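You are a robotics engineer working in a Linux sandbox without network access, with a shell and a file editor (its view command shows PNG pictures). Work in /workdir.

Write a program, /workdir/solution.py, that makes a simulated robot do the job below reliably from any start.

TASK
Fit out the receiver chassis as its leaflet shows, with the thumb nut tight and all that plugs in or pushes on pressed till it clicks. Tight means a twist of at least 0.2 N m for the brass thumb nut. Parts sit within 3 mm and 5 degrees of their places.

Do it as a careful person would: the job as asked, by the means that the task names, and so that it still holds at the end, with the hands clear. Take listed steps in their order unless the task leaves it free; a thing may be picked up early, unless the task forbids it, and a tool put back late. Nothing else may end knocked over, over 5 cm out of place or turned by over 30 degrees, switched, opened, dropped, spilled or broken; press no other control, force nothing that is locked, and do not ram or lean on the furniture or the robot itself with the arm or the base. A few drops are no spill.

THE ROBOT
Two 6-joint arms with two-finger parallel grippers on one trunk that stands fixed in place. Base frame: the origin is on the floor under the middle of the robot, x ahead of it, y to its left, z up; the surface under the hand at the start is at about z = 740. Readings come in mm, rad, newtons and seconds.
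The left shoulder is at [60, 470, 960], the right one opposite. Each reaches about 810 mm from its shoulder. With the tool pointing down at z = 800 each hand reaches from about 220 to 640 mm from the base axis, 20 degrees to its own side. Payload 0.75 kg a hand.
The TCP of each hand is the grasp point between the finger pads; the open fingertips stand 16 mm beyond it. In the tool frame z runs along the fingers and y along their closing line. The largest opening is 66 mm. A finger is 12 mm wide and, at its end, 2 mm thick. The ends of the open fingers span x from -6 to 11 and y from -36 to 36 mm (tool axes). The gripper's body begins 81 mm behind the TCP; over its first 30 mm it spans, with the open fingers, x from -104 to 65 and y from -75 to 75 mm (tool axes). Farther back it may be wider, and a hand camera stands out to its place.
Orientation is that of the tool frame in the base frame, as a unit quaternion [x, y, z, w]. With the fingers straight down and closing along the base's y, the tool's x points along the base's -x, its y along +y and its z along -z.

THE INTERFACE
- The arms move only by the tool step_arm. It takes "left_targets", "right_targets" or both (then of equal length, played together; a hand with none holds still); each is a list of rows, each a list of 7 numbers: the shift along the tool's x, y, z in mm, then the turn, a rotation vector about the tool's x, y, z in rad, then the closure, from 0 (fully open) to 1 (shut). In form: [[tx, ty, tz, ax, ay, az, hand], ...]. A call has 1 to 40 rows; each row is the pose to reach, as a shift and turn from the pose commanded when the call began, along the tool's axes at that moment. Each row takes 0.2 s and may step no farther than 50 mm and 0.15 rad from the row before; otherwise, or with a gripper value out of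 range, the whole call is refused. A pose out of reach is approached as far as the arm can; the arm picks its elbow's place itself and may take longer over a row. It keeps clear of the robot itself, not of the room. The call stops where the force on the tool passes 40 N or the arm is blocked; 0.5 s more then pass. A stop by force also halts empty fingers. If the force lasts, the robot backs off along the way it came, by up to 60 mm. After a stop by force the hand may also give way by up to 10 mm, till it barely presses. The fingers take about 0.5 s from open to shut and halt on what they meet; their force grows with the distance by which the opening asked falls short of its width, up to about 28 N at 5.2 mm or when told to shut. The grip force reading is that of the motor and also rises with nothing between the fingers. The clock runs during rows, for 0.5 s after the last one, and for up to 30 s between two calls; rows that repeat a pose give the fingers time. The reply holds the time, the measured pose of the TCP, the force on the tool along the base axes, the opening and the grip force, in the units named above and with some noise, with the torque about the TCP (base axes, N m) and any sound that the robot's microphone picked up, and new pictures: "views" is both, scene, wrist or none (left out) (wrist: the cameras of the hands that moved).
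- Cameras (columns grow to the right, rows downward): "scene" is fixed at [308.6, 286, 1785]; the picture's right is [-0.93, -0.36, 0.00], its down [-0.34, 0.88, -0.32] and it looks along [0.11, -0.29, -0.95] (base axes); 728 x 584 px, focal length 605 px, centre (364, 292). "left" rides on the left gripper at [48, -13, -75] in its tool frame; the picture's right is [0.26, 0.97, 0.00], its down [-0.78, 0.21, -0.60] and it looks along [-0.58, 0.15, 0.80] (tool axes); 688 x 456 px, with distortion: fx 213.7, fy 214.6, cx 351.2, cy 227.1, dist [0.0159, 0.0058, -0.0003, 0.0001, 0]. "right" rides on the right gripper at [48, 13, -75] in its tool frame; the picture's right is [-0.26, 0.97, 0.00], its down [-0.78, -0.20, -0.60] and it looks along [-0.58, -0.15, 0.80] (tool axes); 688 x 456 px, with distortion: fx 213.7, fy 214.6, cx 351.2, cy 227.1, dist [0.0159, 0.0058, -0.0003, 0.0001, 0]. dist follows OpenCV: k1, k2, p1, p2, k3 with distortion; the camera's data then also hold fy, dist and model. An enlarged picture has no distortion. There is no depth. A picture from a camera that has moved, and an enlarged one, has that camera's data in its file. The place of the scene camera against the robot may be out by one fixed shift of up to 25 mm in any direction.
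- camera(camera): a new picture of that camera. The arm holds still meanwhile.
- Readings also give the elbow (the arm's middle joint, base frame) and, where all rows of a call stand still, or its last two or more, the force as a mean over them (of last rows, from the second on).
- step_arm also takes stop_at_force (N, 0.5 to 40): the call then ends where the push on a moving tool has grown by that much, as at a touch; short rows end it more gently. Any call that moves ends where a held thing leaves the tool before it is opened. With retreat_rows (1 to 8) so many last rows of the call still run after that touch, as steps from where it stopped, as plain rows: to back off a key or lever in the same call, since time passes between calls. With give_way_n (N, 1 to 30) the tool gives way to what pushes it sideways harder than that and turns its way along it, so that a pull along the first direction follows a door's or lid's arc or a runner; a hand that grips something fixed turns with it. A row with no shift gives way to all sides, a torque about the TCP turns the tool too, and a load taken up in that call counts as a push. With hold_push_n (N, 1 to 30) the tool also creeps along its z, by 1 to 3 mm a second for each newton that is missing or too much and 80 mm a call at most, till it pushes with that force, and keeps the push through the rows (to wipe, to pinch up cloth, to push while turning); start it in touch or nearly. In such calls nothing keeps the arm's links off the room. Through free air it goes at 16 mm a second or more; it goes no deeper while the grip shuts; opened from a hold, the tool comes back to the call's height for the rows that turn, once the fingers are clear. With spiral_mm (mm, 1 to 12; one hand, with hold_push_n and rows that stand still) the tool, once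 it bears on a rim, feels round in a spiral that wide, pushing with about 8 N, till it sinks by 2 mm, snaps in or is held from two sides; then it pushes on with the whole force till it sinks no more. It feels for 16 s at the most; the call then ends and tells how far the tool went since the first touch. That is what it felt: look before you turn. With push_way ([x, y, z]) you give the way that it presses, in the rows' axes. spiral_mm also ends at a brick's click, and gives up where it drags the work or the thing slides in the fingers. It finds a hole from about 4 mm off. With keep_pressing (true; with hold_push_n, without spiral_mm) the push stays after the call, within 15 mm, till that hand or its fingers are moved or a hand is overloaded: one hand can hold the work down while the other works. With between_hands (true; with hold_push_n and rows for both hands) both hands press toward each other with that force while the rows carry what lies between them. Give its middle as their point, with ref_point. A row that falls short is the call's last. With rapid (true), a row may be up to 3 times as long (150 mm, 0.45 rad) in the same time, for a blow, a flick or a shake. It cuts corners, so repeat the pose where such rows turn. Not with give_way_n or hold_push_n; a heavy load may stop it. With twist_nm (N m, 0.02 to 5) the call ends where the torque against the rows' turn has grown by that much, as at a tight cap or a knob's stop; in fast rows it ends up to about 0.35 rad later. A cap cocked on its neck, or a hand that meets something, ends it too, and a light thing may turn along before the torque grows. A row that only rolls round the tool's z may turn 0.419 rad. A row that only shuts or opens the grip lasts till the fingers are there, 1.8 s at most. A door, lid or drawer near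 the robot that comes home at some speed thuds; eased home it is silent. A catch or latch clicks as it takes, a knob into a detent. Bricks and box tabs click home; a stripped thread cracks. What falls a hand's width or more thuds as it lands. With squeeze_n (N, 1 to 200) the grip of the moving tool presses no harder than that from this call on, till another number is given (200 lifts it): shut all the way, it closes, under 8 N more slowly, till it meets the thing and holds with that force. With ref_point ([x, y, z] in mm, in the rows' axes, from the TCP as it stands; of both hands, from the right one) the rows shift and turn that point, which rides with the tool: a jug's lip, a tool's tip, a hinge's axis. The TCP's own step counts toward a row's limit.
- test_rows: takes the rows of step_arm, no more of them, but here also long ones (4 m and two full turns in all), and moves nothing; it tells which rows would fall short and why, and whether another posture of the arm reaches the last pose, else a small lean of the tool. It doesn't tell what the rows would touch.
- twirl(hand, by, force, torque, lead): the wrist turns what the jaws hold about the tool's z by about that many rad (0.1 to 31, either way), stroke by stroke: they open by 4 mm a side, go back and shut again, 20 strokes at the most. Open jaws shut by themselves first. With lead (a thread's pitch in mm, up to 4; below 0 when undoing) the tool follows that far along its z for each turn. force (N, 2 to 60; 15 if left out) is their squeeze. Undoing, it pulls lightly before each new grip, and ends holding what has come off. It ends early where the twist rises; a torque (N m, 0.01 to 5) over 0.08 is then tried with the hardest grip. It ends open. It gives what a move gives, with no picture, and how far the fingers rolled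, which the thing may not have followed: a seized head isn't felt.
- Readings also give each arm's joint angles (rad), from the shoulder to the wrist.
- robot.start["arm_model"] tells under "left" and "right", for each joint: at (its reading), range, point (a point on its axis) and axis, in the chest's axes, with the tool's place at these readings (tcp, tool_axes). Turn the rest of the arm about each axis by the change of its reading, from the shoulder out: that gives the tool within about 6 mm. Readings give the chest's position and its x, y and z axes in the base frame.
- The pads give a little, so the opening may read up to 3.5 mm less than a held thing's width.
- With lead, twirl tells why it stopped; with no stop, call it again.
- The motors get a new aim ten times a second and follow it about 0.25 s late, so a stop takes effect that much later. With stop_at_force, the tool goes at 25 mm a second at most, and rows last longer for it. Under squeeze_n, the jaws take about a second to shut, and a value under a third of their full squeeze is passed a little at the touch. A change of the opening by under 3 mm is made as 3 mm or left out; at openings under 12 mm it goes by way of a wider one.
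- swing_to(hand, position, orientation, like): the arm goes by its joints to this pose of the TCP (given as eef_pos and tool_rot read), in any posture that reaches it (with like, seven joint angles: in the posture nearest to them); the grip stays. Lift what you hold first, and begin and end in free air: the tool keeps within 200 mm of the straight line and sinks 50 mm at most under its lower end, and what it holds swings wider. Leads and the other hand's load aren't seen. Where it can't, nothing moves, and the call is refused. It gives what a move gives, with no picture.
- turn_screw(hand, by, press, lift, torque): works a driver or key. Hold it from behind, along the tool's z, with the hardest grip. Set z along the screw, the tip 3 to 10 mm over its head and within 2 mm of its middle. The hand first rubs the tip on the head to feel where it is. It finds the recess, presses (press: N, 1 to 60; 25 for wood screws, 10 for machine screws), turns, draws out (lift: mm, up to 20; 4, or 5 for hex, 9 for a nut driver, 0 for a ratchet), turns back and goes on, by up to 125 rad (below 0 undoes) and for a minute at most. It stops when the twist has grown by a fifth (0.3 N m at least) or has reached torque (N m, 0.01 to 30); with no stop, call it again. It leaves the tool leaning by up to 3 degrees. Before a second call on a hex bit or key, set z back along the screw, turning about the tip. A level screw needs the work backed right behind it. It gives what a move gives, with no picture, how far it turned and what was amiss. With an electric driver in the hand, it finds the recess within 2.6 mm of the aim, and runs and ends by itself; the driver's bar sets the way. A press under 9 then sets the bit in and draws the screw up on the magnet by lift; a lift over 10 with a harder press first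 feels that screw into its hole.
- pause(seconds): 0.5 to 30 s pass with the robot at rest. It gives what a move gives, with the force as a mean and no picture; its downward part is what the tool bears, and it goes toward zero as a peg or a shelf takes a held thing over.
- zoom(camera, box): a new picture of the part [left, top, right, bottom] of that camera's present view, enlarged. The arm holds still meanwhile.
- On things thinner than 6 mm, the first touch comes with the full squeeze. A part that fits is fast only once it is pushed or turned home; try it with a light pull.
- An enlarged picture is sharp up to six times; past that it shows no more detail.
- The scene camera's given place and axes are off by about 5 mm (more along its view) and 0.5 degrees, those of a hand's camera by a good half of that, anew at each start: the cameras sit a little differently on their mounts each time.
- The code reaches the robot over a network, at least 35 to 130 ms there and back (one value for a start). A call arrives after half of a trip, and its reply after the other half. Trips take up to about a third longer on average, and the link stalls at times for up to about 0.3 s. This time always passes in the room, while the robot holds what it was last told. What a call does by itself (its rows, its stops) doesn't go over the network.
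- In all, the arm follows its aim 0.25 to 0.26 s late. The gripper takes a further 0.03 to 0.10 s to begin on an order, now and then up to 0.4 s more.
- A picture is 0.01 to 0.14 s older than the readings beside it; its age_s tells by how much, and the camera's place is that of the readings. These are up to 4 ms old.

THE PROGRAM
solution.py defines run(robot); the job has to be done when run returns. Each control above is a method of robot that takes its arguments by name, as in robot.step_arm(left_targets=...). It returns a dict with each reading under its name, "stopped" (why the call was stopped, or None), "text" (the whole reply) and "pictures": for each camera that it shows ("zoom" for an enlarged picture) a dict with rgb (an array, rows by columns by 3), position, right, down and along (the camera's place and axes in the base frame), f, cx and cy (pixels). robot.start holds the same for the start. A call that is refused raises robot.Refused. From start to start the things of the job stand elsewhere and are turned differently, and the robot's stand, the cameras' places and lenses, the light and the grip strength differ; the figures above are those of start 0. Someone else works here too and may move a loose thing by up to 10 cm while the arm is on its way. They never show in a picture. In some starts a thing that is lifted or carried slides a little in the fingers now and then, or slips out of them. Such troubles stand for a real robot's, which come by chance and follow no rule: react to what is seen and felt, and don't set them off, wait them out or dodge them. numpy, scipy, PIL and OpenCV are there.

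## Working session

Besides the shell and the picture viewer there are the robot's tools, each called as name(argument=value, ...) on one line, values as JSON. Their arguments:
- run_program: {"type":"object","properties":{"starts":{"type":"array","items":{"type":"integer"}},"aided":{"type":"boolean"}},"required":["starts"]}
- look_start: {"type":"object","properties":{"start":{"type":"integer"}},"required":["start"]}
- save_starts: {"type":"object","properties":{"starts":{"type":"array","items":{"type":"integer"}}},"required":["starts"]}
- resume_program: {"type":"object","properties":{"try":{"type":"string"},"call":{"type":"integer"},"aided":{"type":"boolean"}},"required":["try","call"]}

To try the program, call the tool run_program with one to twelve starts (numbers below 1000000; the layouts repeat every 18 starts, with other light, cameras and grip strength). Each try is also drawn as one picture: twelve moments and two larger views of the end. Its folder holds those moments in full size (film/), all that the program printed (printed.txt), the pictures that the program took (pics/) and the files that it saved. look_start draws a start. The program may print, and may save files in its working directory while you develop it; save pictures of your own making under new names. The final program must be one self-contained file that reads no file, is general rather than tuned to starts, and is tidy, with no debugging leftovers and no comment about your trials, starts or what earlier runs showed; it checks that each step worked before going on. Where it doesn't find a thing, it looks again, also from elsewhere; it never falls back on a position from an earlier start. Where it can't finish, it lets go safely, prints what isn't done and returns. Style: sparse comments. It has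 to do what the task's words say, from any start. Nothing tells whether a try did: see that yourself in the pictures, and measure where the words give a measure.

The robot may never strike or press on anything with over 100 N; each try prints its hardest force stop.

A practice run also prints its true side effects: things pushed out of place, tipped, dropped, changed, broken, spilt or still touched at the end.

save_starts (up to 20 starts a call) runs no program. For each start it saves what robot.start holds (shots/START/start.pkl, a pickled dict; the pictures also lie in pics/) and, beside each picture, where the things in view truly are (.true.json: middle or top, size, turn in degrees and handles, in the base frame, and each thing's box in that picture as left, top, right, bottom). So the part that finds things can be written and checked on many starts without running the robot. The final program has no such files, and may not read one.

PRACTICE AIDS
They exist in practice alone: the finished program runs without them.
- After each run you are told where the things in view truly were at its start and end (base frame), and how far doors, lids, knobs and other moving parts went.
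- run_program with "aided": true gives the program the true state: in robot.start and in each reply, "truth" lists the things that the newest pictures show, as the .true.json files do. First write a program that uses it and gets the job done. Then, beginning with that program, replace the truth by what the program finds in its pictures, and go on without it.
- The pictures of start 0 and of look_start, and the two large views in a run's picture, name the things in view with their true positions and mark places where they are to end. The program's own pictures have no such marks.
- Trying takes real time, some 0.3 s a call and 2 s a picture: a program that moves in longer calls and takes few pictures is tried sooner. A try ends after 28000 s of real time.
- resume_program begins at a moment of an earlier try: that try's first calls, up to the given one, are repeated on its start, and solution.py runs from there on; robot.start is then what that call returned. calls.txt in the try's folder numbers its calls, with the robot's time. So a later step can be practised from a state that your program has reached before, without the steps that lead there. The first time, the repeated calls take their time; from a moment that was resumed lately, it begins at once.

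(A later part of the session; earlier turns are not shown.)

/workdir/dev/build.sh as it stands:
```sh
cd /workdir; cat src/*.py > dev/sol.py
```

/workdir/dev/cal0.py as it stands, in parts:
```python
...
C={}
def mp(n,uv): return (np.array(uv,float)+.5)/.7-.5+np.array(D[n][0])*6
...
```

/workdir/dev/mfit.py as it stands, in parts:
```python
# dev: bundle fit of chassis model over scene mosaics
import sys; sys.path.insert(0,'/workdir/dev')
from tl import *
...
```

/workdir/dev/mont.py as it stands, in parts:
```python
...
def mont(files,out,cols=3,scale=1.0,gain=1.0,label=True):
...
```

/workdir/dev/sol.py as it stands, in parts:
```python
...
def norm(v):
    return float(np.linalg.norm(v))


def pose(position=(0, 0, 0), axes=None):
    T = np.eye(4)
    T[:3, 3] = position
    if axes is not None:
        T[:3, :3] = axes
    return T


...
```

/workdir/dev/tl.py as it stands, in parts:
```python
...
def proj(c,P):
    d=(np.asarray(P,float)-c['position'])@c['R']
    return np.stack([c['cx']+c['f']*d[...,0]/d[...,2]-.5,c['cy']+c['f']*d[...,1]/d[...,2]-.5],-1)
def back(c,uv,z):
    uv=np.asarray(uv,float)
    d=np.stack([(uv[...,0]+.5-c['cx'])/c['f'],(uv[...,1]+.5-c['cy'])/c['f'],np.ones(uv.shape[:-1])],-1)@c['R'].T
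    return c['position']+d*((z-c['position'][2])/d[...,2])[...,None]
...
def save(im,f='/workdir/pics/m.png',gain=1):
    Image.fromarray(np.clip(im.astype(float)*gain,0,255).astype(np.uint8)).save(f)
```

View /workdir/pics/m.png

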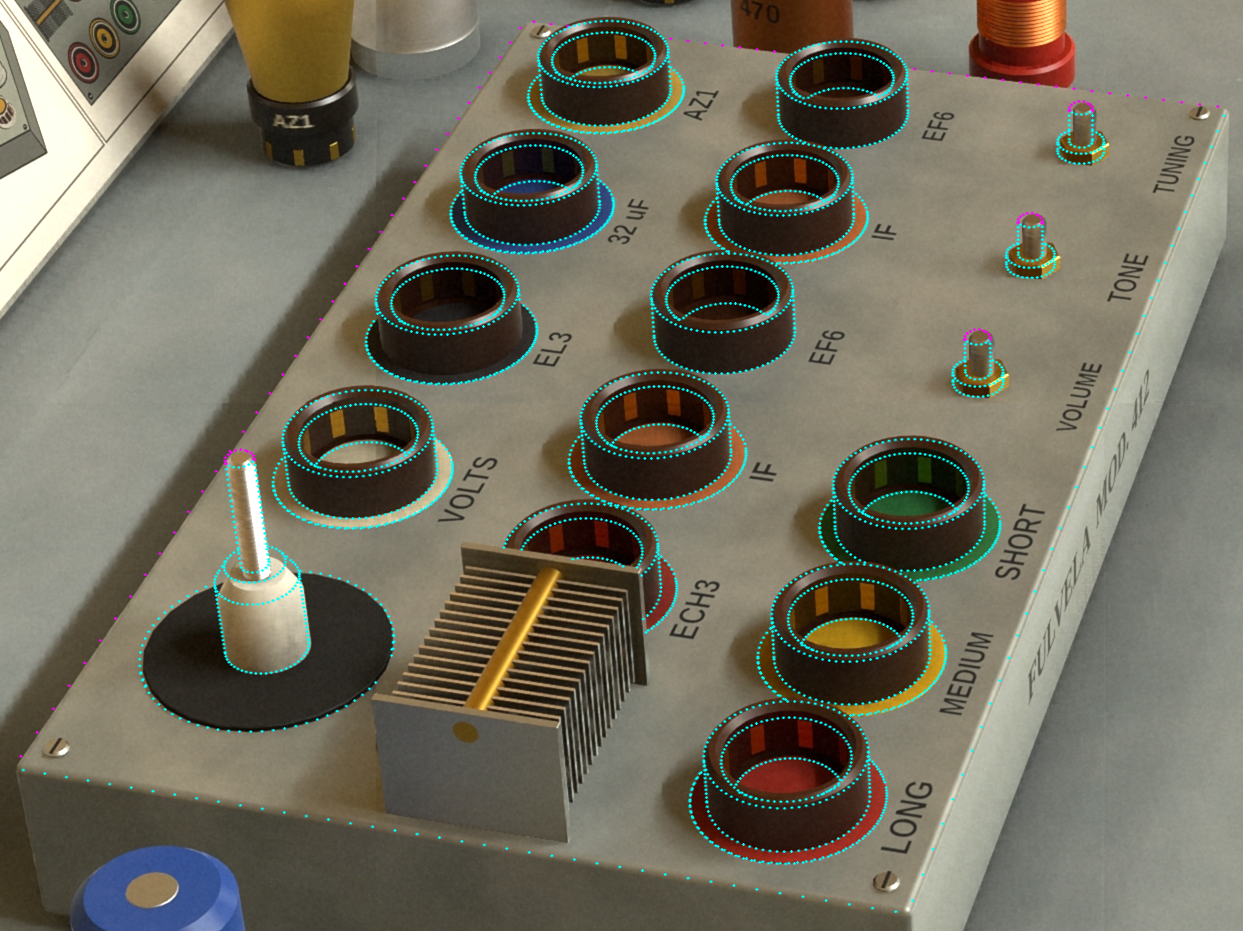

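run_program(starts=[1,3,4,5,6,7,9])

```text
start 1: the program ran to its end; ended at 15 s after 28 calls; force stops 0; side effects: none; picture: runs/006_start1/film.png
truly, at the start (base frame, mm): ring transformer middle [395.0, 244.0, 754.0], turned -64.0 degrees; clamping plate middle [386.0, 346.0, 746.0], turned -72.0 degrees; brass thumb nut middle [467.0, 226.0, 747.0], turned -104.0 degrees; small black knob middle [314.0, -53.0, 749.0], turned -127.0 degrees; small black knob middle [502.0, -245.0, 749.0], turned -77.0 degrees; brown tuning knob middle [358.0, -212.0, 749.0], turned -77.0 degrees; cream voltage plug middle [496.0, 349.0, 758.0], turned -101.0 degrees; red coil middle [506.0, -179.0, 769.0], turned -52.0 degrees; yellow coil middle [575.0, -244.0, 769.0], turned -16.0 degrees; green coil middle [391.0, -153.0, 769.0], turned 47.0 degrees; copper coil can middle [576.0, -179.0, 775.0], turned 55.0 degrees; copper coil can middle [562.0, 310.0, 775.0], turned 92.0 degrees; big blue capacitor middle [578.0, 238.0, 778.0], turned 132.0 degrees; short clear tube middle [671.0, 271.0, 778.0], turned 146.0 degrees; short clear tube middle [635.0, -294.0, 778.0], turned -179.0 degrees; silver screening can middle [692.0, -111.0, 781.0], turned -66.0 degrees
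truly, at the end (base frame, mm): ring transformer middle [395.0, 244.0, 754.0], turned -64.0 degrees; clamping plate middle [386.0, 346.0, 746.0], turned -72.0 degrees; brass thumb nut middle [467.0, 226.0, 747.0], turned -104.0 degrees; small black knob middle [314.0, -53.0, 749.0], turned -127.0 degrees; small black knob middle [502.0, -245.0, 749.0], turned -77.0 degrees; brown tuning knob middle [358.0, -212.0, 749.0], turned -77.0 degrees; cream voltage plug middle [496.0, 349.0, 758.0], turned -101.0 degrees; red coil middle [506.0, -179.0, 769.0], turned -52.0 degrees; yellow coil middle [575.0, -244.0, 769.0], turned -16.0 degrees; green coil middle [391.0, -153.0, 769.0], turned 47.0 degrees; copper coil can middle [576.0, -179.0, 775.0], turned 55.0 degrees; copper coil can middle [562.0, 310.0, 775.0], turned 92.0 degrees; big blue capacitor middle [578.0, 238.0, 778.0], turned 132.0 degrees; short clear tube middle [671.0, 271.0, 778.0], turned 146.0 degrees; short clear tube middle [635.0, -294.0, 778.0], turned -179.0 degrees; silver screening can middle [692.0, -111.0, 781.0], turned -66.0 degrees
23

start 3: the program ran to its end; ended at 16 s after 20 calls; force stops 0; side effects: none; picture: runs/006_start3/film.png
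truly, at the start (base frame, mm): ring transformer middle [340.0, 174.0, 754.0], turned -79.0 degrees; clamping plate middle [372.0, 306.0, 746.0], turned -85.0 degrees; brass thumb nut middle [496.0, 241.0, 747.0], turned -98.0 degrees; small black knob middle [353.0, -73.0, 749.0], turned -76.0 degrees; small black knob middle [444.0, -255.0, 749.0], turned -106.0 degrees; brown tuning knob middle [366.0, -167.0, 749.0], turned -105.0 degrees; cream voltage plug middle [509.0, 293.0, 758.0], turned -94.0 degrees; red coil middle [506.0, -192.0, 769.0], turned -58.0 degrees; yellow coil middle [561.0, -308.0, 769.0], turned -3.0 degrees; green coil middle [501.0, -287.0, 769.0], turned 27.0 degrees; copper coil can middle [582.0, -198.0, 775.0], turned 50.0 degrees; copper coil can middle [574.0, 315.0, 775.0], turned 106.0 degrees; big blue capacitor middle [579.0, 246.0, 778.0], turned 120.0 degrees; short clear tube middle [676.0, 160.0, 778.0], turned 165.0 degrees; short clear tube middle [631.0, -271.0, 778.0], turned -160.0 degrees; silver screening can middle [693.0, -89.0, 781.0], turned -118.0 degrees
truly, at the end (base frame, mm): ring transformer middle [340.0, 174.0, 754.0], turned -79.0 degrees; clamping plate middle [372.0, 306.0, 746.0], turned -85.0 degrees; brass thumb nut middle [496.0, 241.0, 747.0], turned -98.0 degrees; small black knob middle [353.0, -73.0, 749.0], turned -76.0 degrees; small black knob middle [444.0, -255.0, 749.0], turned -106.0 degrees; brown tuning knob middle [366.0, -167.0, 749.0], turned -105.0 degrees; cream voltage plug middle [509.0, 293.0, 758.0], turned -94.0 degrees; red coil middle [506.0, -192.0, 769.0], turned -58.0 degrees; yellow coil middle [561.0, -308.0, 769.0], turned -3.0 degrees; green coil middle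 [501.0, -287.0, 769.0], turned 27.0 degrees; copper coil can middle [582.0, -198.0, 775.0], turned 50.0 degrees; copper coil can middle [574.0, 315.0, 775.0], turned 106.0 degrees; big blue capacitor middle [579.0, 246.0, 778.0], turned 120.0 degrees; short clear tube middle [676.0, 160.0, 778.0], turned 165.0 degrees; short clear tube middle [631.0, -271.0, 778.0], turned -160.0 degrees; silver screening can middle [693.0, -89.0, 781.0], turned -118.0 degrees
15

start 4: the program ran to its end; ended at 15 s after 28 calls; force stops 0; side effects: none; picture: runs/006_start4/film.png
truly, at the start (base frame, mm): ring transformer middle [414.0, 248.0, 754.0], turned -88.0 degrees; clamping plate middle [434.0, 356.0, 746.0], turned -67.0 degrees; brass thumb nut middle [400.0, 173.0, 747.0], turned -125.0 degrees; small black knob middle [397.0, -80.0, 749.0], turned -63.0 degrees; small black knob middle [424.0, -175.0, 749.0], turned -59.0 degrees; brown tuning knob middle [334.0, -184.0, 749.0], turned -62.0 degrees; cream voltage plug middle [503.0, 349.0, 758.0], turned -71.0 degrees; red coil middle [513.0, -186.0, 769.0], turned -47.0 degrees; yellow coil middle [572.0, -256.0, 769.0], turned -24.0 degrees; green coil middle [510.0, -260.0, 769.0], turned 31.0 degrees; copper coil can middle [578.0, -192.0, 775.0], turned 58.0 degrees; copper coil can middle [565.0, 350.0, 775.0], turned 103.0 degrees; big blue capacitor middle [588.0, 234.0, 778.0], turned 138.0 degrees; short clear tube middle [641.0, 229.0, 778.0], turned 179.0 degrees; short clear tube middle [657.0, -224.0, 778.0], turned 178.0 degrees; silver screening can middle [710.0, -192.0, 781.0], turned -90.0 degrees
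truly, at the end (base frame, mm): ring transformer middle [414.0, 248.0, 754.0], turned -88.0 degrees; clamping plate middle [434.0, 356.0, 746.0], turned -67.0 degrees; brass thumb nut middle [400.0, 173.0, 747.0], turned -125.0 degrees; small black knob middle [397.0, -80.0, 749.0], turned -63.0 degrees; small black knob middle [424.0, -175.0, 749.0], turned -59.0 degrees; brown tuning knob middle [334.0, -184.0, 749.0], turned -62.0 degrees; cream voltage plug middle [503.0, 349.0, 758.0], turned -71.0 degrees; red coil middle [513.0, -186.0, 769.0], turned -47.0 degrees; yellow coil middle [572.0, -256.0, 769.0], turned -24.0 degrees; green coil middle [510.0, -260.0, 769.0], turned 31.0 degrees; copper coil can middle [578.0, -192.0, 775.0], turned 58.0 degrees; copper coil can middle [565.0, 350.0, 775.0], turned 103.0 degrees; big blue capacitor middle [588.0, 234.0, 778.0], turned 138.0 degrees; short clear tube middle [641.0, 229.0, 778.0], turned 179.0 degrees; short clear tube middle [657.0, -224.0, 778.0], turned 178.0 degrees; silver screening can middle [710.0, -192.0, 781.0], turned -90.0 degrees
23

start 5: the program ran to its end; ended at 14 s after 18 calls; force stops 0; side effects: none; picture: runs/006_start5/film.png
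truly, at the start (base frame, mm): ring transformer middle [329.0, 143.0, 754.0], turned -69.0 degrees; clamping plate middle [338.0, 225.0, 746.0], turned -107.0 degrees; brass thumb nut middle [541.0, 253.0, 747.0], turned -128.0 degrees; small black knob middle [476.0, -194.0, 749.0], turned -83.0 degrees; small black knob middle [336.0, -154.0, 749.0], turned -59.0 degrees; brown tuning knob middle [395.0, -292.0, 749.0], turned -67.0 degrees; cream voltage plug middle [478.0, 292.0, 758.0], turned -92.0 degrees; red coil middle [391.0, -184.0, 769.0], turned -51.0 degrees; yellow coil middle [586.0, -298.0, 769.0], turned -26.0 degrees; green coil middle [526.0, -277.0, 769.0], turned 1.0 degrees; copper coil can middle [578.0, -192.0, 775.0], turned 58.0 degrees; copper coil can middle [567.0, 351.0, 775.0], turned 76.0 degrees; big blue capacitor middle [454.0, 237.0, 778.0], turned 112.0 degrees; short clear tube middle [689.0, 174.0, 778.0], turned 151.0 degrees; short clear tube middle [654.0, -277.0, 778.0], turned -151.0 degrees; silver screening can middle [690.0, -119.0, 781.0], turned -82.0 degrees
truly, at the end (base frame, mm): ring transformer middle [329.0, 143.0, 754.0], turned -69.0 degrees; clamping plate middle [338.0, 225.0, 746.0], turned -107.0 degrees; brass thumb nut middle [541.0, 253.0, 747.0], turned -128.0 degrees; small black knob middle [476.0, -194.0, 749.0], turned -83.0 degrees; small black knob middle [336.0, -154.0, 749.0], turned -59.0 degrees; brown tuning knob middle [395.0, -292.0, 749.0], turned -67.0 degrees; cream voltage plug middle [478.0, 292.0, 758.0], turned -92.0 degrees; red coil middle [391.0, -184.0, 769.0], turned -51.0 degrees; yellow coil middle [586.0, -298.0, 769.0], turned -26.0 degrees; green coil middle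 [526.0, -277.0, 769.0], turned 1.0 degrees; copper coil can middle [578.0, -192.0, 775.0], turned 58.0 degrees; copper coil can middle [567.0, 351.0, 775.0], turned 76.0 degrees; big blue capacitor middle [454.0, 237.0, 778.0], turned 112.0 degrees; short clear tube middle [689.0, 174.0, 778.0], turned 151.0 degrees; short clear tube middle [654.0, -277.0, 778.0], turned -151.0 degrees; silver screening can middle [690.0, -119.0, 781.0], turned -82.0 degrees
13

start 6: the program ran to its end; ended at 17 s after 29 calls; force stops 0; side effects: none; picture: runs/006_start6/film.png
truly, at the start (base frame, mm): ring transformer middle [359.0, 171.0, 754.0], turned -63.0 degrees; clamping plate middle [367.0, 261.0, 746.0], turned -82.0 degrees; brass thumb nut middle [455.0, 251.0, 747.0], turned -71.0 degrees; small black knob middle [342.0, -76.0, 749.0], turned -71.0 degrees; small black knob middle [410.0, -125.0, 749.0], turned -106.0 degrees; brown tuning knob middle [337.0, -212.0, 749.0], turned -106.0 degrees; cream voltage plug middle [513.0, 310.0, 758.0], turned -94.0 degrees; red coil middle [507.0, -194.0, 769.0], turned -46.0 degrees; yellow coil middle [572.0, -274.0, 769.0], turned -25.0 degrees; green coil middle [521.0, -283.0, 769.0], turned -2.0 degrees; copper coil can middle [572.0, -191.0, 775.0], turned 70.0 degrees; copper coil can middle [576.0, 311.0, 775.0], turned 92.0 degrees; big blue capacitor middle [573.0, 245.0, 778.0], turned 134.0 degrees; short clear tube middle [631.0, 262.0, 778.0], turned -169.0 degrees; short clear tube middle [636.0, -261.0, 778.0], turned -156.0 degrees; silver screening can middle [710.0, -192.0, 781.0], turned -90.0 degrees
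truly, at the end (base frame, mm): ring transformer middle [359.0, 171.0, 754.0], turned -63.0 degrees; clamping plate middle [367.0, 261.0, 746.0], turned -82.0 degrees; brass thumb nut middle [455.0, 251.0, 747.0], turned -71.0 degrees; small black knob middle [342.0, -76.0, 749.0], turned -71.0 degrees; small black knob middle [410.0, -125.0, 749.0], turned -106.0 degrees; brown tuning knob middle [337.0, -212.0, 749.0], turned -106.0 degrees; cream voltage plug middle [513.0, 310.0, 758.0], turned -94.0 degrees; red coil middle [507.0, -194.0, 769.0], turned -46.0 degrees; yellow coil middle [572.0, -274.0, 769.0], turned -25.0 degrees; green coil middle [521.0, -283.0, 769.0], turned -2.0 degrees; copper coil can middle [572.0, -191.0, 775.0], turned 70.0 degrees; copper coil can middle [576.0, 311.0, 775.0], turned 92.0 degrees; big blue capacitor middle [573.0, 245.0, 778.0], turned 134.0 degrees; short clear tube middle [631.0, 262.0, 778.0], turned -169.0 degrees; short clear tube middle [636.0, -261.0, 778.0], turned -156.0 degrees; silver screening can middle [710.0, -192.0, 781.0], turned -90.0 degrees
24

start 7: the program ran to its end; ended at 15 s after 28 calls; force stops 0; side effects: none; picture: runs/006_start7/film.png
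truly, at the start (base frame, mm): ring transformer middle [433.0, 241.0, 754.0], turned -100.0 degrees; clamping plate middle [345.0, 250.0, 746.0], turned -59.0 degrees; brass thumb nut middle [507.0, 247.0, 747.0], turned -116.0 degrees; small black knob middle [420.0, -183.0, 749.0], turned -128.0 degrees; small black knob middle [332.0, -133.0, 749.0], turned -125.0 degrees; brown tuning knob middle [352.0, -224.0, 749.0], turned -52.0 degrees; cream voltage plug middle [477.0, 318.0, 758.0], turned -111.0 degrees; red coil middle [391.0, -102.0, 769.0], turned -37.0 degrees; yellow coil middle [581.0, -256.0, 769.0], turned -17.0 degrees; green coil middle [507.0, -261.0, 769.0], turned 0.0 degrees; copper coil can middle [582.0, -192.0, 775.0], turned 63.0 degrees; copper coil can middle [586.0, 299.0, 775.0], turned 96.0 degrees; big blue capacitor middle [578.0, 238.0, 778.0], turned 132.0 degrees; short clear tube middle [643.0, 234.0, 778.0], turned 169.0 degrees; short clear tube middle [643.0, -262.0, 778.0], turned -152.0 degrees; silver screening can middle [696.0, -200.0, 781.0], turned -80.0 degrees
truly, at the end (base frame, mm): ring transformer middle [433.0, 241.0, 754.0], turned -100.0 degrees; clamping plate middle [345.0, 250.0, 746.0], turned -59.0 degrees; brass thumb nut middle [507.0, 247.0, 747.0], turned -116.0 degrees; small black knob middle [420.0, -183.0, 749.0], turned -128.0 degrees; small black knob middle [332.0, -133.0, 749.0], turned -125.0 degrees; brown tuning knob middle [352.0, -224.0, 749.0], turned -52.0 degrees; cream voltage plug middle [477.0, 318.0, 758.0], turned -111.0 degrees; red coil middle [391.0, -102.0, 769.0], turned -37.0 degrees; yellow coil middle [581.0, -256.0, 769.0], turned -17.0 degrees; green coil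 middle [507.0, -261.0, 769.0], turned 0.0 degrees; copper coil can middle [582.0, -192.0, 775.0], turned 63.0 degrees; copper coil can middle [586.0, 299.0, 775.0], turned 96.0 degrees; big blue capacitor middle [578.0, 238.0, 778.0], turned 132.0 degrees; short clear tube middle [643.0, 234.0, 778.0], turned 169.0 degrees; short clear tube middle [643.0, -262.0, 778.0], turned -152.0 degrees; silver screening can middle [696.0, -200.0, 781.0], turned -80.0 degrees
23

start 9: the program ran to its end; ended at 16 s after 26 calls; force stops 0; side effects: none; picture: runs/006_start9/film.png
truly, at the start (base frame, mm): ring transformer middle [352.0, 176.0, 754.0], turned -99.0 degrees; clamping plate middle [348.0, 310.0, 746.0], turned -60.0 degrees; brass thumb nut middle [438.0, 230.0, 747.0], turned -68.0 degrees; small black knob middle [320.0, -126.0, 749.0], turned -82.0 degrees; small black knob middle [465.0, -269.0, 749.0], turned -90.0 degrees; brown tuning knob middle [377.0, -192.0, 749.0], turned -97.0 degrees; cream voltage plug middle [492.0, 315.0, 758.0], turned -67.0 degrees; red coil middle [499.0, -177.0, 769.0], turned -51.0 degrees; yellow coil middle [596.0, -277.0, 769.0], turned -4.0 degrees; green coil middle [515.0, -243.0, 769.0], turned 32.0 degrees; copper coil can middle [578.0, -192.0, 775.0], turned 58.0 degrees; copper coil can middle [572.0, 298.0, 775.0], turned 105.0 degrees; big blue capacitor middle [584.0, 239.0, 778.0], turned 130.0 degrees; short clear tube middle [699.0, 137.0, 778.0], turned 146.0 degrees; short clear tube middle [649.0, -272.0, 778.0], turned -147.0 degrees; silver screening can middle [689.0, -201.0, 781.0], turned -85.0 degrees
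truly, at the end (base frame, mm): ring transformer middle [352.0, 176.0, 754.0], turned -99.0 degrees; clamping plate middle [348.0, 310.0, 746.0], turned -60.0 degrees; brass thumb nut middle [438.0, 230.0, 747.0], turned -68.0 degrees; small black knob middle [320.0, -126.0, 749.0], turned -82.0 degrees; small black knob middle [465.0, -269.0, 749.0], turned -90.0 degrees; brown tuning knob middle [377.0, -192.0, 749.0], turned -97.0 degrees; cream voltage plug middle [492.0, 315.0, 758.0], turned -67.0 degrees; red coil middle [499.0, -177.0, 769.0], turned -51.0 degrees; yellow coil middle [596.0, -277.0, 769.0], turned -4.0 degrees; green coil middle [515.0, -243.0, 769.0], turned 32.0 degrees; copper coil can middle [578.0, -192.0, 775.0], turned 58.0 degrees; copper coil can middle [572.0, 298.0, 775.0], turned 105.0 degrees; big blue capacitor middle [584.0, 239.0, 778.0], turned 130.0 degrees; short clear tube middle [699.0, 137.0, 778.0], turned 146.0 degrees; short clear tube middle [649.0, -272.0, 778.0], turned -147.0 degrees; silver screening can middle [689.0, -201.0, 781.0], turned -85.0 degrees
21
```

run_program(starts=[10,11,12,14,15,16,17])

```text
start 10: the program ran to its end; ended at 15 s after 25 calls; force stops 0; side effects: none; picture: runs/007_start10/film.png
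truly, at the start (base frame, mm): ring transformer middle [358.0, 142.0, 754.0], turned -68.0 degrees; clamping plate middle [361.0, 324.0, 746.0], turned -76.0 degrees; brass thumb nut middle [439.0, 262.0, 747.0], turned -90.0 degrees; small black knob middle [396.0, -48.0, 749.0], turned -96.0 degrees; small black knob middle [329.0, -170.0, 749.0], turned -99.0 degrees; brown tuning knob middle [424.0, -290.0, 749.0], turned -115.0 degrees; cream voltage plug middle [429.0, 306.0, 758.0], turned -84.0 degrees; red coil middle [513.0, -181.0, 769.0], turned -59.0 degrees; yellow coil middle [575.0, -255.0, 769.0], turned -10.0 degrees; green coil middle [517.0, -307.0, 769.0], turned 34.0 degrees; copper coil can middle [578.0, -192.0, 775.0], turned 58.0 degrees; copper coil can middle [582.0, 336.0, 775.0], turned 88.0 degrees; big blue capacitor middle [566.0, 235.0, 778.0], turned 141.0 degrees; short clear tube middle [680.0, 218.0, 778.0], turned 169.0 degrees; short clear tube middle [651.0, -273.0, 778.0], turned -137.0 degrees; silver screening can middle [690.0, -110.0, 781.0], turned -93.0 degrees
truly, at the end (base frame, mm): ring transformer middle [358.0, 142.0, 754.0], turned -68.0 degrees; clamping plate middle [361.0, 324.0, 746.0], turned -76.0 degrees; brass thumb nut middle [439.0, 262.0, 747.0], turned -90.0 degrees; small black knob middle [396.0, -48.0, 749.0], turned -96.0 degrees; small black knob middle [329.0, -170.0, 749.0], turned -99.0 degrees; brown tuning knob middle [424.0, -290.0, 749.0], turned -115.0 degrees; cream voltage plug middle [429.0, 306.0, 758.0], turned -84.0 degrees; red coil middle [513.0, -181.0, 769.0], turned -59.0 degrees; yellow coil middle [575.0, -255.0, 769.0], turned -10.0 degrees; green coil middle [517.0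, -307.0, 769.0], turned 34.0 degrees; copper coil can middle [578.0, -192.0, 775.0], turned 58.0 degrees; copper coil can middle [582.0, 336.0, 775.0], turned 88.0 degrees; big blue capacitor middle [566.0, 235.0, 778.0], turned 141.0 degrees; short clear tube middle [680.0, 218.0, 778.0], turned 169.0 degrees; short clear tube middle [651.0, -273.0, 778.0], turned -137.0 degrees; silver screening can middle [690.0, -110.0, 781.0], turned -93.0 degrees
20

start 11: the program ran to its end; ended at 17 s after 26 calls; force stops 0; side effects: none; picture: runs/007_start11/film.png
truly, at the start (base frame, mm): ring transformer middle [348.0, 211.0, 754.0], turned -113.0 degrees; clamping plate middle [459.0, 229.0, 746.0], turned -71.0 degrees; brass thumb nut middle [516.0, 238.0, 747.0], turned -90.0 degrees; small black knob middle [338.0, -154.0, 749.0], turned -59.0 degrees; small black knob middle [354.0, -229.0, 749.0], turned -103.0 degrees; brown tuning knob middle [460.0, -284.0, 749.0], turned -90.0 degrees; cream voltage plug middle [451.0, 304.0, 758.0], turned -97.0 degrees; red coil middle [508.0, -177.0, 769.0], turned -55.0 degrees; yellow coil middle [583.0, -257.0, 769.0], turned -16.0 degrees; green coil middle [522.0, -282.0, 769.0], turned 38.0 degrees; copper coil can middle [575.0, -198.0, 775.0], turned 56.0 degrees; copper coil can middle [521.0, 354.0, 775.0], turned 104.0 degrees; big blue capacitor middle [569.0, 224.0, 778.0], turned 129.0 degrees; short clear tube middle [685.0, 193.0, 778.0], turned 158.0 degrees; short clear tube middle [638.0, -254.0, 778.0], turned -164.0 degrees; silver screening can middle [696.0, -104.0, 781.0], turned -94.0 degrees
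truly, at the end (base frame, mm): ring transformer middle [348.0, 211.0, 754.0], turned -113.0 degrees; clamping plate middle [459.0, 229.0, 746.0], turned -71.0 degrees; brass thumb nut middle [516.0, 238.0, 747.0], turned -90.0 degrees; small black knob middle [338.0, -154.0, 749.0], turned -59.0 degrees; small black knob middle [354.0, -229.0, 749.0], turned -103.0 degrees; brown tuning knob middle [460.0, -284.0, 749.0], turned -90.0 degrees; cream voltage plug middle [451.0, 304.0, 758.0], turned -97.0 degrees; red coil middle [508.0, -177.0, 769.0], turned -55.0 degrees; yellow coil middle [583.0, -257.0, 769.0], turned -16.0 degrees; green coil middle [522.0, -282.0, 769.0], turned 38.0 degrees; copper coil can middle [575.0, -198.0, 775.0], turned 56.0 degrees; copper coil can middle [521.0, 354.0, 775.0], turned 104.0 degrees; big blue capacitor middle [569.0, 224.0, 778.0], turned 129.0 degrees; short clear tube middle [685.0, 193.0, 778.0], turned 158.0 degrees; short clear tube middle [638.0, -254.0, 778.0], turned -164.0 degrees; silver screening can middle [696.0, -104.0, 781.0], turned -94.0 degrees
21

start 12: the program ran to its end; ended at 14 s after 29 calls; force stops 0; side effects: none; picture: runs/007_start12/film.png
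truly, at the start (base frame, mm): ring transformer middle [342.0, 122.0, 754.0], turned -76.0 degrees; clamping plate middle [400.0, 338.0, 746.0], turned -96.0 degrees; brass thumb nut middle [467.0, 224.0, 747.0], turned -77.0 degrees; small black knob middle [361.0, -175.0, 749.0], turned -80.0 degrees; small black knob middle [426.0, -175.0, 749.0], turned -91.0 degrees; brown tuning knob middle [321.0, -232.0, 749.0], turned -98.0 degrees; cream voltage plug middle [563.0, 346.0, 758.0], turned -67.0 degrees; red coil middle [503.0, -185.0, 769.0], turned -47.0 degrees; yellow coil middle [580.0, -269.0, 769.0], turned -8.0 degrees; green coil middle [487.0, -297.0, 769.0], turned 12.0 degrees; copper coil can middle [579.0, -196.0, 775.0], turned 53.0 degrees; copper coil can middle [586.0, 291.0, 775.0], turned 86.0 degrees; big blue capacitor middle [571.0, 226.0, 778.0], turned 137.0 degrees; short clear tube middle [642.0, 257.0, 778.0], turned 137.0 degrees; short clear tube middle [630.0, -305.0, 778.0], turned -170.0 degrees; silver screening can middle [704.0, -178.0, 781.0], turned -88.0 degrees
truly, at the end (base frame, mm): ring transformer middle [342.0, 122.0, 754.0], turned -76.0 degrees; clamping plate middle [400.0, 338.0, 746.0], turned -96.0 degrees; brass thumb nut middle [467.0, 224.0, 747.0], turned -77.0 degrees; small black knob middle [361.0, -175.0, 749.0], turned -80.0 degrees; small black knob middle [426.0, -175.0, 749.0], turned -91.0 degrees; brown tuning knob middle [321.0, -232.0, 749.0], turned -98.0 degrees; cream voltage plug middle [563.0, 346.0, 758.0], turned -67.0 degrees; red coil middle [503.0, -185.0, 769.0], turned -47.0 degrees; yellow coil middle [580.0, -269.0, 769.0], turned -8.0 degrees; green coil middle [487.0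, -297.0, 769.0], turned 12.0 degrees; copper coil can middle [579.0, -196.0, 775.0], turned 53.0 degrees; copper coil can middle [586.0, 291.0, 775.0], turned 86.0 degrees; big blue capacitor middle [571.0, 226.0, 778.0], turned 137.0 degrees; short clear tube middle [642.0, 257.0, 778.0], turned 137.0 degrees; short clear tube middle [630.0, -305.0, 778.0], turned -170.0 degrees; silver screening can middle [704.0, -178.0, 781.0], turned -88.0 degrees
24

start 14: the program ran to its end; ended at 15 s after 29 calls; force stops 0; side effects: none; picture: runs/007_start14/film.png
truly, at the start (base frame, mm): ring transformer middle [324.0, 203.0, 754.0], turned -67.0 degrees; clamping plate middle [386.0, 295.0, 746.0], turned -96.0 degrees; brass thumb nut middle [510.0, 221.0, 747.0], turned -86.0 degrees; small black knob middle [458.0, -181.0, 749.0], turned -94.0 degrees; small black knob middle [478.0, -247.0, 749.0], turned -85.0 degrees; brown tuning knob middle [327.0, -229.0, 749.0], turned -83.0 degrees; cream voltage plug middle [531.0, 341.0, 758.0], turned -99.0 degrees; red coil middle [507.0, -199.0, 769.0], turned -75.0 degrees; yellow coil middle [590.0, -296.0, 769.0], turned -47.0 degrees; green coil middle [395.0, -158.0, 769.0], turned 26.0 degrees; copper coil can middle [580.0, -186.0, 775.0], turned 66.0 degrees; copper coil can middle [459.0, 252.0, 775.0], turned 78.0 degrees; big blue capacitor middle [568.0, 241.0, 778.0], turned 127.0 degrees; short clear tube middle [696.0, 156.0, 778.0], turned 156.0 degrees; short clear tube middle [647.0, -282.0, 778.0], turned -164.0 degrees; silver screening can middle [708.0, -172.0, 781.0], turned -82.0 degrees
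truly, at the end (base frame, mm): ring transformer middle [324.0, 203.0, 754.0], turned -67.0 degrees; clamping plate middle [386.0, 295.0, 746.0], turned -96.0 degrees; brass thumb nut middle [510.0, 221.0, 747.0], turned -86.0 degrees; small black knob middle [458.0, -181.0, 749.0], turned -94.0 degrees; small black knob middle [478.0, -247.0, 749.0], turned -85.0 degrees; brown tuning knob middle [327.0, -229.0, 749.0], turned -83.0 degrees; cream voltage plug middle [531.0, 341.0, 758.0], turned -99.0 degrees; red coil middle [507.0, -199.0, 769.0], turned -75.0 degrees; yellow coil middle [590.0, -296.0, 769.0], turned -47.0 degrees; green coil middle [395.0, -158.0, 769.0], turned 26.0 degrees; copper coil can middle [580.0, -186.0, 775.0], turned 66.0 degrees; copper coil can middle [459.0, 252.0, 775.0], turned 78.0 degrees; big blue capacitor middle [568.0, 241.0, 778.0], turned 127.0 degrees; short clear tube middle [696.0, 156.0, 778.0], turned 156.0 degrees; short clear tube middle [647.0, -282.0, 778.0], turned -164.0 degrees; silver screening can middle [708.0, -172.0, 781.0], turned -82.0 degrees
24

start 15: the program ran to its end; ended at 16 s after 28 calls; force stops 0; side effects: none; picture: runs/007_start15/film.png
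truly, at the start (base frame, mm): ring transformer middle [354.0, 117.0, 754.0], turned -89.0 degrees; clamping plate middle [415.0, 306.0, 746.0], turned -103.0 degrees; brass thumb nut middle [461.0, 237.0, 747.0], turned -124.0 degrees; small black knob middle [406.0, -73.0, 749.0], turned -91.0 degrees; small black knob middle [329.0, -177.0, 749.0], turned -61.0 degrees; brown tuning knob middle [394.0, -298.0, 749.0], turned -85.0 degrees; cream voltage plug middle [521.0, 302.0, 758.0], turned -113.0 degrees; red coil middle [389.0, -150.0, 769.0], turned -71.0 degrees; yellow coil middle [570.0, -271.0, 769.0], turned 13.0 degrees; green coil middle [503.0, -210.0, 769.0], turned 5.0 degrees; copper coil can middle [578.0, -192.0, 775.0], turned 58.0 degrees; copper coil can middle [581.0, 339.0, 775.0], turned 111.0 degrees; big blue capacitor middle [580.0, 224.0, 778.0], turned 130.0 degrees; short clear tube middle [579.0, 280.0, 778.0], turned 169.0 degrees; short clear tube middle [655.0, -239.0, 778.0], turned -161.0 degrees; silver screening can middle [682.0, -153.0, 781.0], turned -102.0 degrees
truly, at the end (base frame, mm): ring transformer middle [354.0, 117.0, 754.0], turned -89.0 degrees; clamping plate middle [415.0, 306.0, 746.0], turned -103.0 degrees; brass thumb nut middle [461.0, 237.0, 747.0], turned -124.0 degrees; small black knob middle [406.0, -73.0, 749.0], turned -91.0 degrees; small black knob middle [329.0, -177.0, 749.0], turned -61.0 degrees; brown tuning knob middle [394.0, -298.0, 749.0], turned -85.0 degrees; cream voltage plug middle [521.0, 302.0, 758.0], turned -113.0 degrees; red coil middle [389.0, -150.0, 769.0], turned -71.0 degrees; yellow coil middle [570.0, -271.0, 769.0], turned 13.0 degrees; green coil middle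 [503.0, -210.0, 769.0], turned 5.0 degrees; copper coil can middle [578.0, -192.0, 775.0], turned 58.0 degrees; copper coil can middle [581.0, 339.0, 775.0], turned 111.0 degrees; big blue capacitor middle [580.0, 224.0, 778.0], turned 130.0 degrees; short clear tube middle [579.0, 280.0, 778.0], turned 169.0 degrees; short clear tube middle [655.0, -239.0, 778.0], turned -161.0 degrees; silver screening can middle [682.0, -153.0, 781.0], turned -102.0 degrees
23

start 16: the program ran to its end; ended at 16 s after 23 calls; force stops 0; side effects: none; picture: runs/007_start16/film.png
truly, at the start (base frame, mm): ring transformer middle [349.0, 227.0, 754.0], turned -78.0 degrees; clamping plate middle [414.0, 337.0, 746.0], turned -82.0 degrees; brass thumb nut middle [420.0, 213.0, 747.0], turned -86.0 degrees; small black knob middle [349.0, -125.0, 749.0], turned -125.0 degrees; small black knob middle [454.0, -222.0, 749.0], turned -98.0 degrees; brown tuning knob middle [434.0, -281.0, 749.0], turned -93.0 degrees; cream voltage plug middle [471.0, 231.0, 758.0], turned -80.0 degrees; red coil middle [396.0, -193.0, 769.0], turned -27.0 degrees; yellow coil middle [585.0, -295.0, 769.0], turned 2.0 degrees; green coil middle [519.0, -245.0, 769.0], turned 26.0 degrees; copper coil can middle [576.0, -180.0, 775.0], turned 59.0 degrees; copper coil can middle [575.0, 297.0, 775.0], turned 104.0 degrees; big blue capacitor middle [587.0, 235.0, 778.0], turned 135.0 degrees; short clear tube middle [655.0, 223.0, 778.0], turned 171.0 degrees; short clear tube middle [647.0, -198.0, 778.0], turned 175.0 degrees; silver screening can middle [707.0, -184.0, 781.0], turned -87.0 degrees
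truly, at the end (base frame, mm): ring transformer middle [349.0, 227.0, 754.0], turned -78.0 degrees; clamping plate middle [414.0, 337.0, 746.0], turned -82.0 degrees; brass thumb nut middle [420.0, 213.0, 747.0], turned -86.0 degrees; small black knob middle [349.0, -125.0, 749.0], turned -125.0 degrees; small black knob middle [454.0, -222.0, 749.0], turned -98.0 degrees; brown tuning knob middle [434.0, -281.0, 749.0], turned -93.0 degrees; cream voltage plug middle [471.0, 231.0, 758.0], turned -80.0 degrees; red coil middle [396.0, -193.0, 769.0], turned -27.0 degrees; yellow coil middle [585.0, -295.0, 769.0], turned 2.0 degrees; green coil middle [519.0, -245.0, 769.0], turned 26.0 degrees; copper coil can middle [576.0, -180.0, 775.0], turned 59.0 degrees; copper coil can middle [575.0, 297.0, 775.0], turned 104.0 degrees; big blue capacitor middle [587.0, 235.0, 778.0], turned 135.0 degrees; short clear tube middle [655.0, 223.0, 778.0], turned 171.0 degrees; short clear tube middle [647.0, -198.0, 778.0], turned 175.0 degrees; silver screening can middle [707.0, -184.0, 781.0], turned -87.0 degrees
18

start 17: the program ran to its end; ended at 14 s after 24 calls; force stops 0; side effects: none; picture: runs/007_start17/film.png
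truly, at the start (base frame, mm): ring transformer middle [323.0, 139.0, 754.0], turned -73.0 degrees; clamping plate middle [405.0, 333.0, 746.0], turned -106.0 degrees; brass thumb nut middle [512.0, 258.0, 747.0], turned -83.0 degrees; small black knob middle [318.0, -110.0, 749.0], turned -75.0 degrees; small black knob middle [457.0, -287.0, 749.0], turned -103.0 degrees; brown tuning knob middle [520.0, -191.0, 749.0], turned -98.0 degrees; cream voltage plug middle [484.0, 322.0, 758.0], turned -54.0 degrees; red coil middle [399.0, -113.0, 769.0], turned -39.0 degrees; yellow coil middle [582.0, -262.0, 769.0], turned -24.0 degrees; green coil middle [507.0, -300.0, 769.0], turned 15.0 degrees; copper coil can middle [581.0, -177.0, 775.0], turned 60.0 degrees; copper coil can middle [453.0, 231.0, 775.0], turned 56.0 degrees; big blue capacitor middle [572.0, 245.0, 778.0], turned 136.0 degrees; short clear tube middle [663.0, 253.0, 778.0], turned -170.0 degrees; short clear tube middle [638.0, -262.0, 778.0], turned -161.0 degrees; silver screening can middle [708.0, -158.0, 781.0], turned -97.0 degrees
truly, at the end (base frame, mm): ring transformer middle [323.0, 139.0, 754.0], turned -73.0 degrees; clamping plate middle [405.0, 333.0, 746.0], turned -106.0 degrees; brass thumb nut middle [512.0, 258.0, 747.0], turned -83.0 degrees; small black knob middle [318.0, -110.0, 749.0], turned -75.0 degrees; small black knob middle [457.0, -287.0, 749.0], turned -103.0 degrees; brown tuning knob middle [520.0, -191.0, 749.0], turned -98.0 degrees; cream voltage plug middle [484.0, 322.0, 758.0], turned -54.0 degrees; red coil middle [399.0, -113.0, 769.0], turned -39.0 degrees; yellow coil middle [582.0, -262.0, 769.0], turned -24.0 degrees; green coil middle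 [507.0, -300.0, 769.0], turned 15.0 degrees; copper coil can middle [581.0, -177.0, 775.0], turned 60.0 degrees; copper coil can middle [453.0, 231.0, 775.0], turned 56.0 degrees; big blue capacitor middle [572.0, 245.0, 778.0], turned 136.0 degrees; short clear tube middle [663.0, 253.0, 778.0], turned -170.0 degrees; short clear tube middle [638.0, -262.0, 778.0], turned -161.0 degrees; silver screening can middle [708.0, -158.0, 781.0], turned -97.0 degrees
19
```

```bash
cd /workdir
cat > /tmp/a.py <<'E'
import sys; sys.path.insert(0,'/workdir/dev')
from cal0 import *
def side(n,x,y,w=56,h=124,res=.2):
    c=C[n]; p=np.array([x,y,740.]); a=p-c['position']; a[2]=0; print('tan',((c['position'][2]-790)/np.linalg.norm(a)).round(2)); a/=np.linalg.norm(a); r=np.array([a[1],-a[0],0])
    u,v=np.meshgrid(np.arange(-w/2,w/2,res),np.arange(h-14,-14,-res))
    m=proj(c,p+u[...,None]*r+v[...,None]*np.array([0,0,1.])).astype(np.float32)
    im=np.clip(cv2.remap(c['rgb'],m[...,0],m[...,1],cv2.INTER_CUBIC)*1.5,0,255).astype(np.uint8)
    for z in range(0,110,10):
        yy=int((h-14-z)/res); cv2.line(im,(0,yy),(12,yy),(0,255,255)); cv2.putText(im,str(z),(14,yy+4),0,.4,(0,255,255)); cv2.line(im,(int(w/2/res)-4,yy),(int(w/2/res)+4,yy),(0,255,255))
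    return im
ims=[]
for n,uv,z in ((8,(797,236),0),(8,(903,322),0),(13,(719,455),0),(8,(1105,1098),0),(13,(388,945),0)):
    p=back(C[n],mp(n,uv),740+z+4); print(p.round(1)); ims.append(side(n,p[0],p[1]))
ims+=[side(8,703,93),side(13,697,-188)]
save(np.hstack(ims))
E
python3 /tmp/a.py
```

```text
[681.4 237.9 744. ]
tan 0.54
[707.1 154.7 744. ]
tan 0.57
[ 704.6 -125.4  744. ]
tan 0.56
[ 628.2 -298.7  744. ]
tan 0.99
[695.  172.3 744. ]
tan 0.76
tan 0.61
tan 0.53
```

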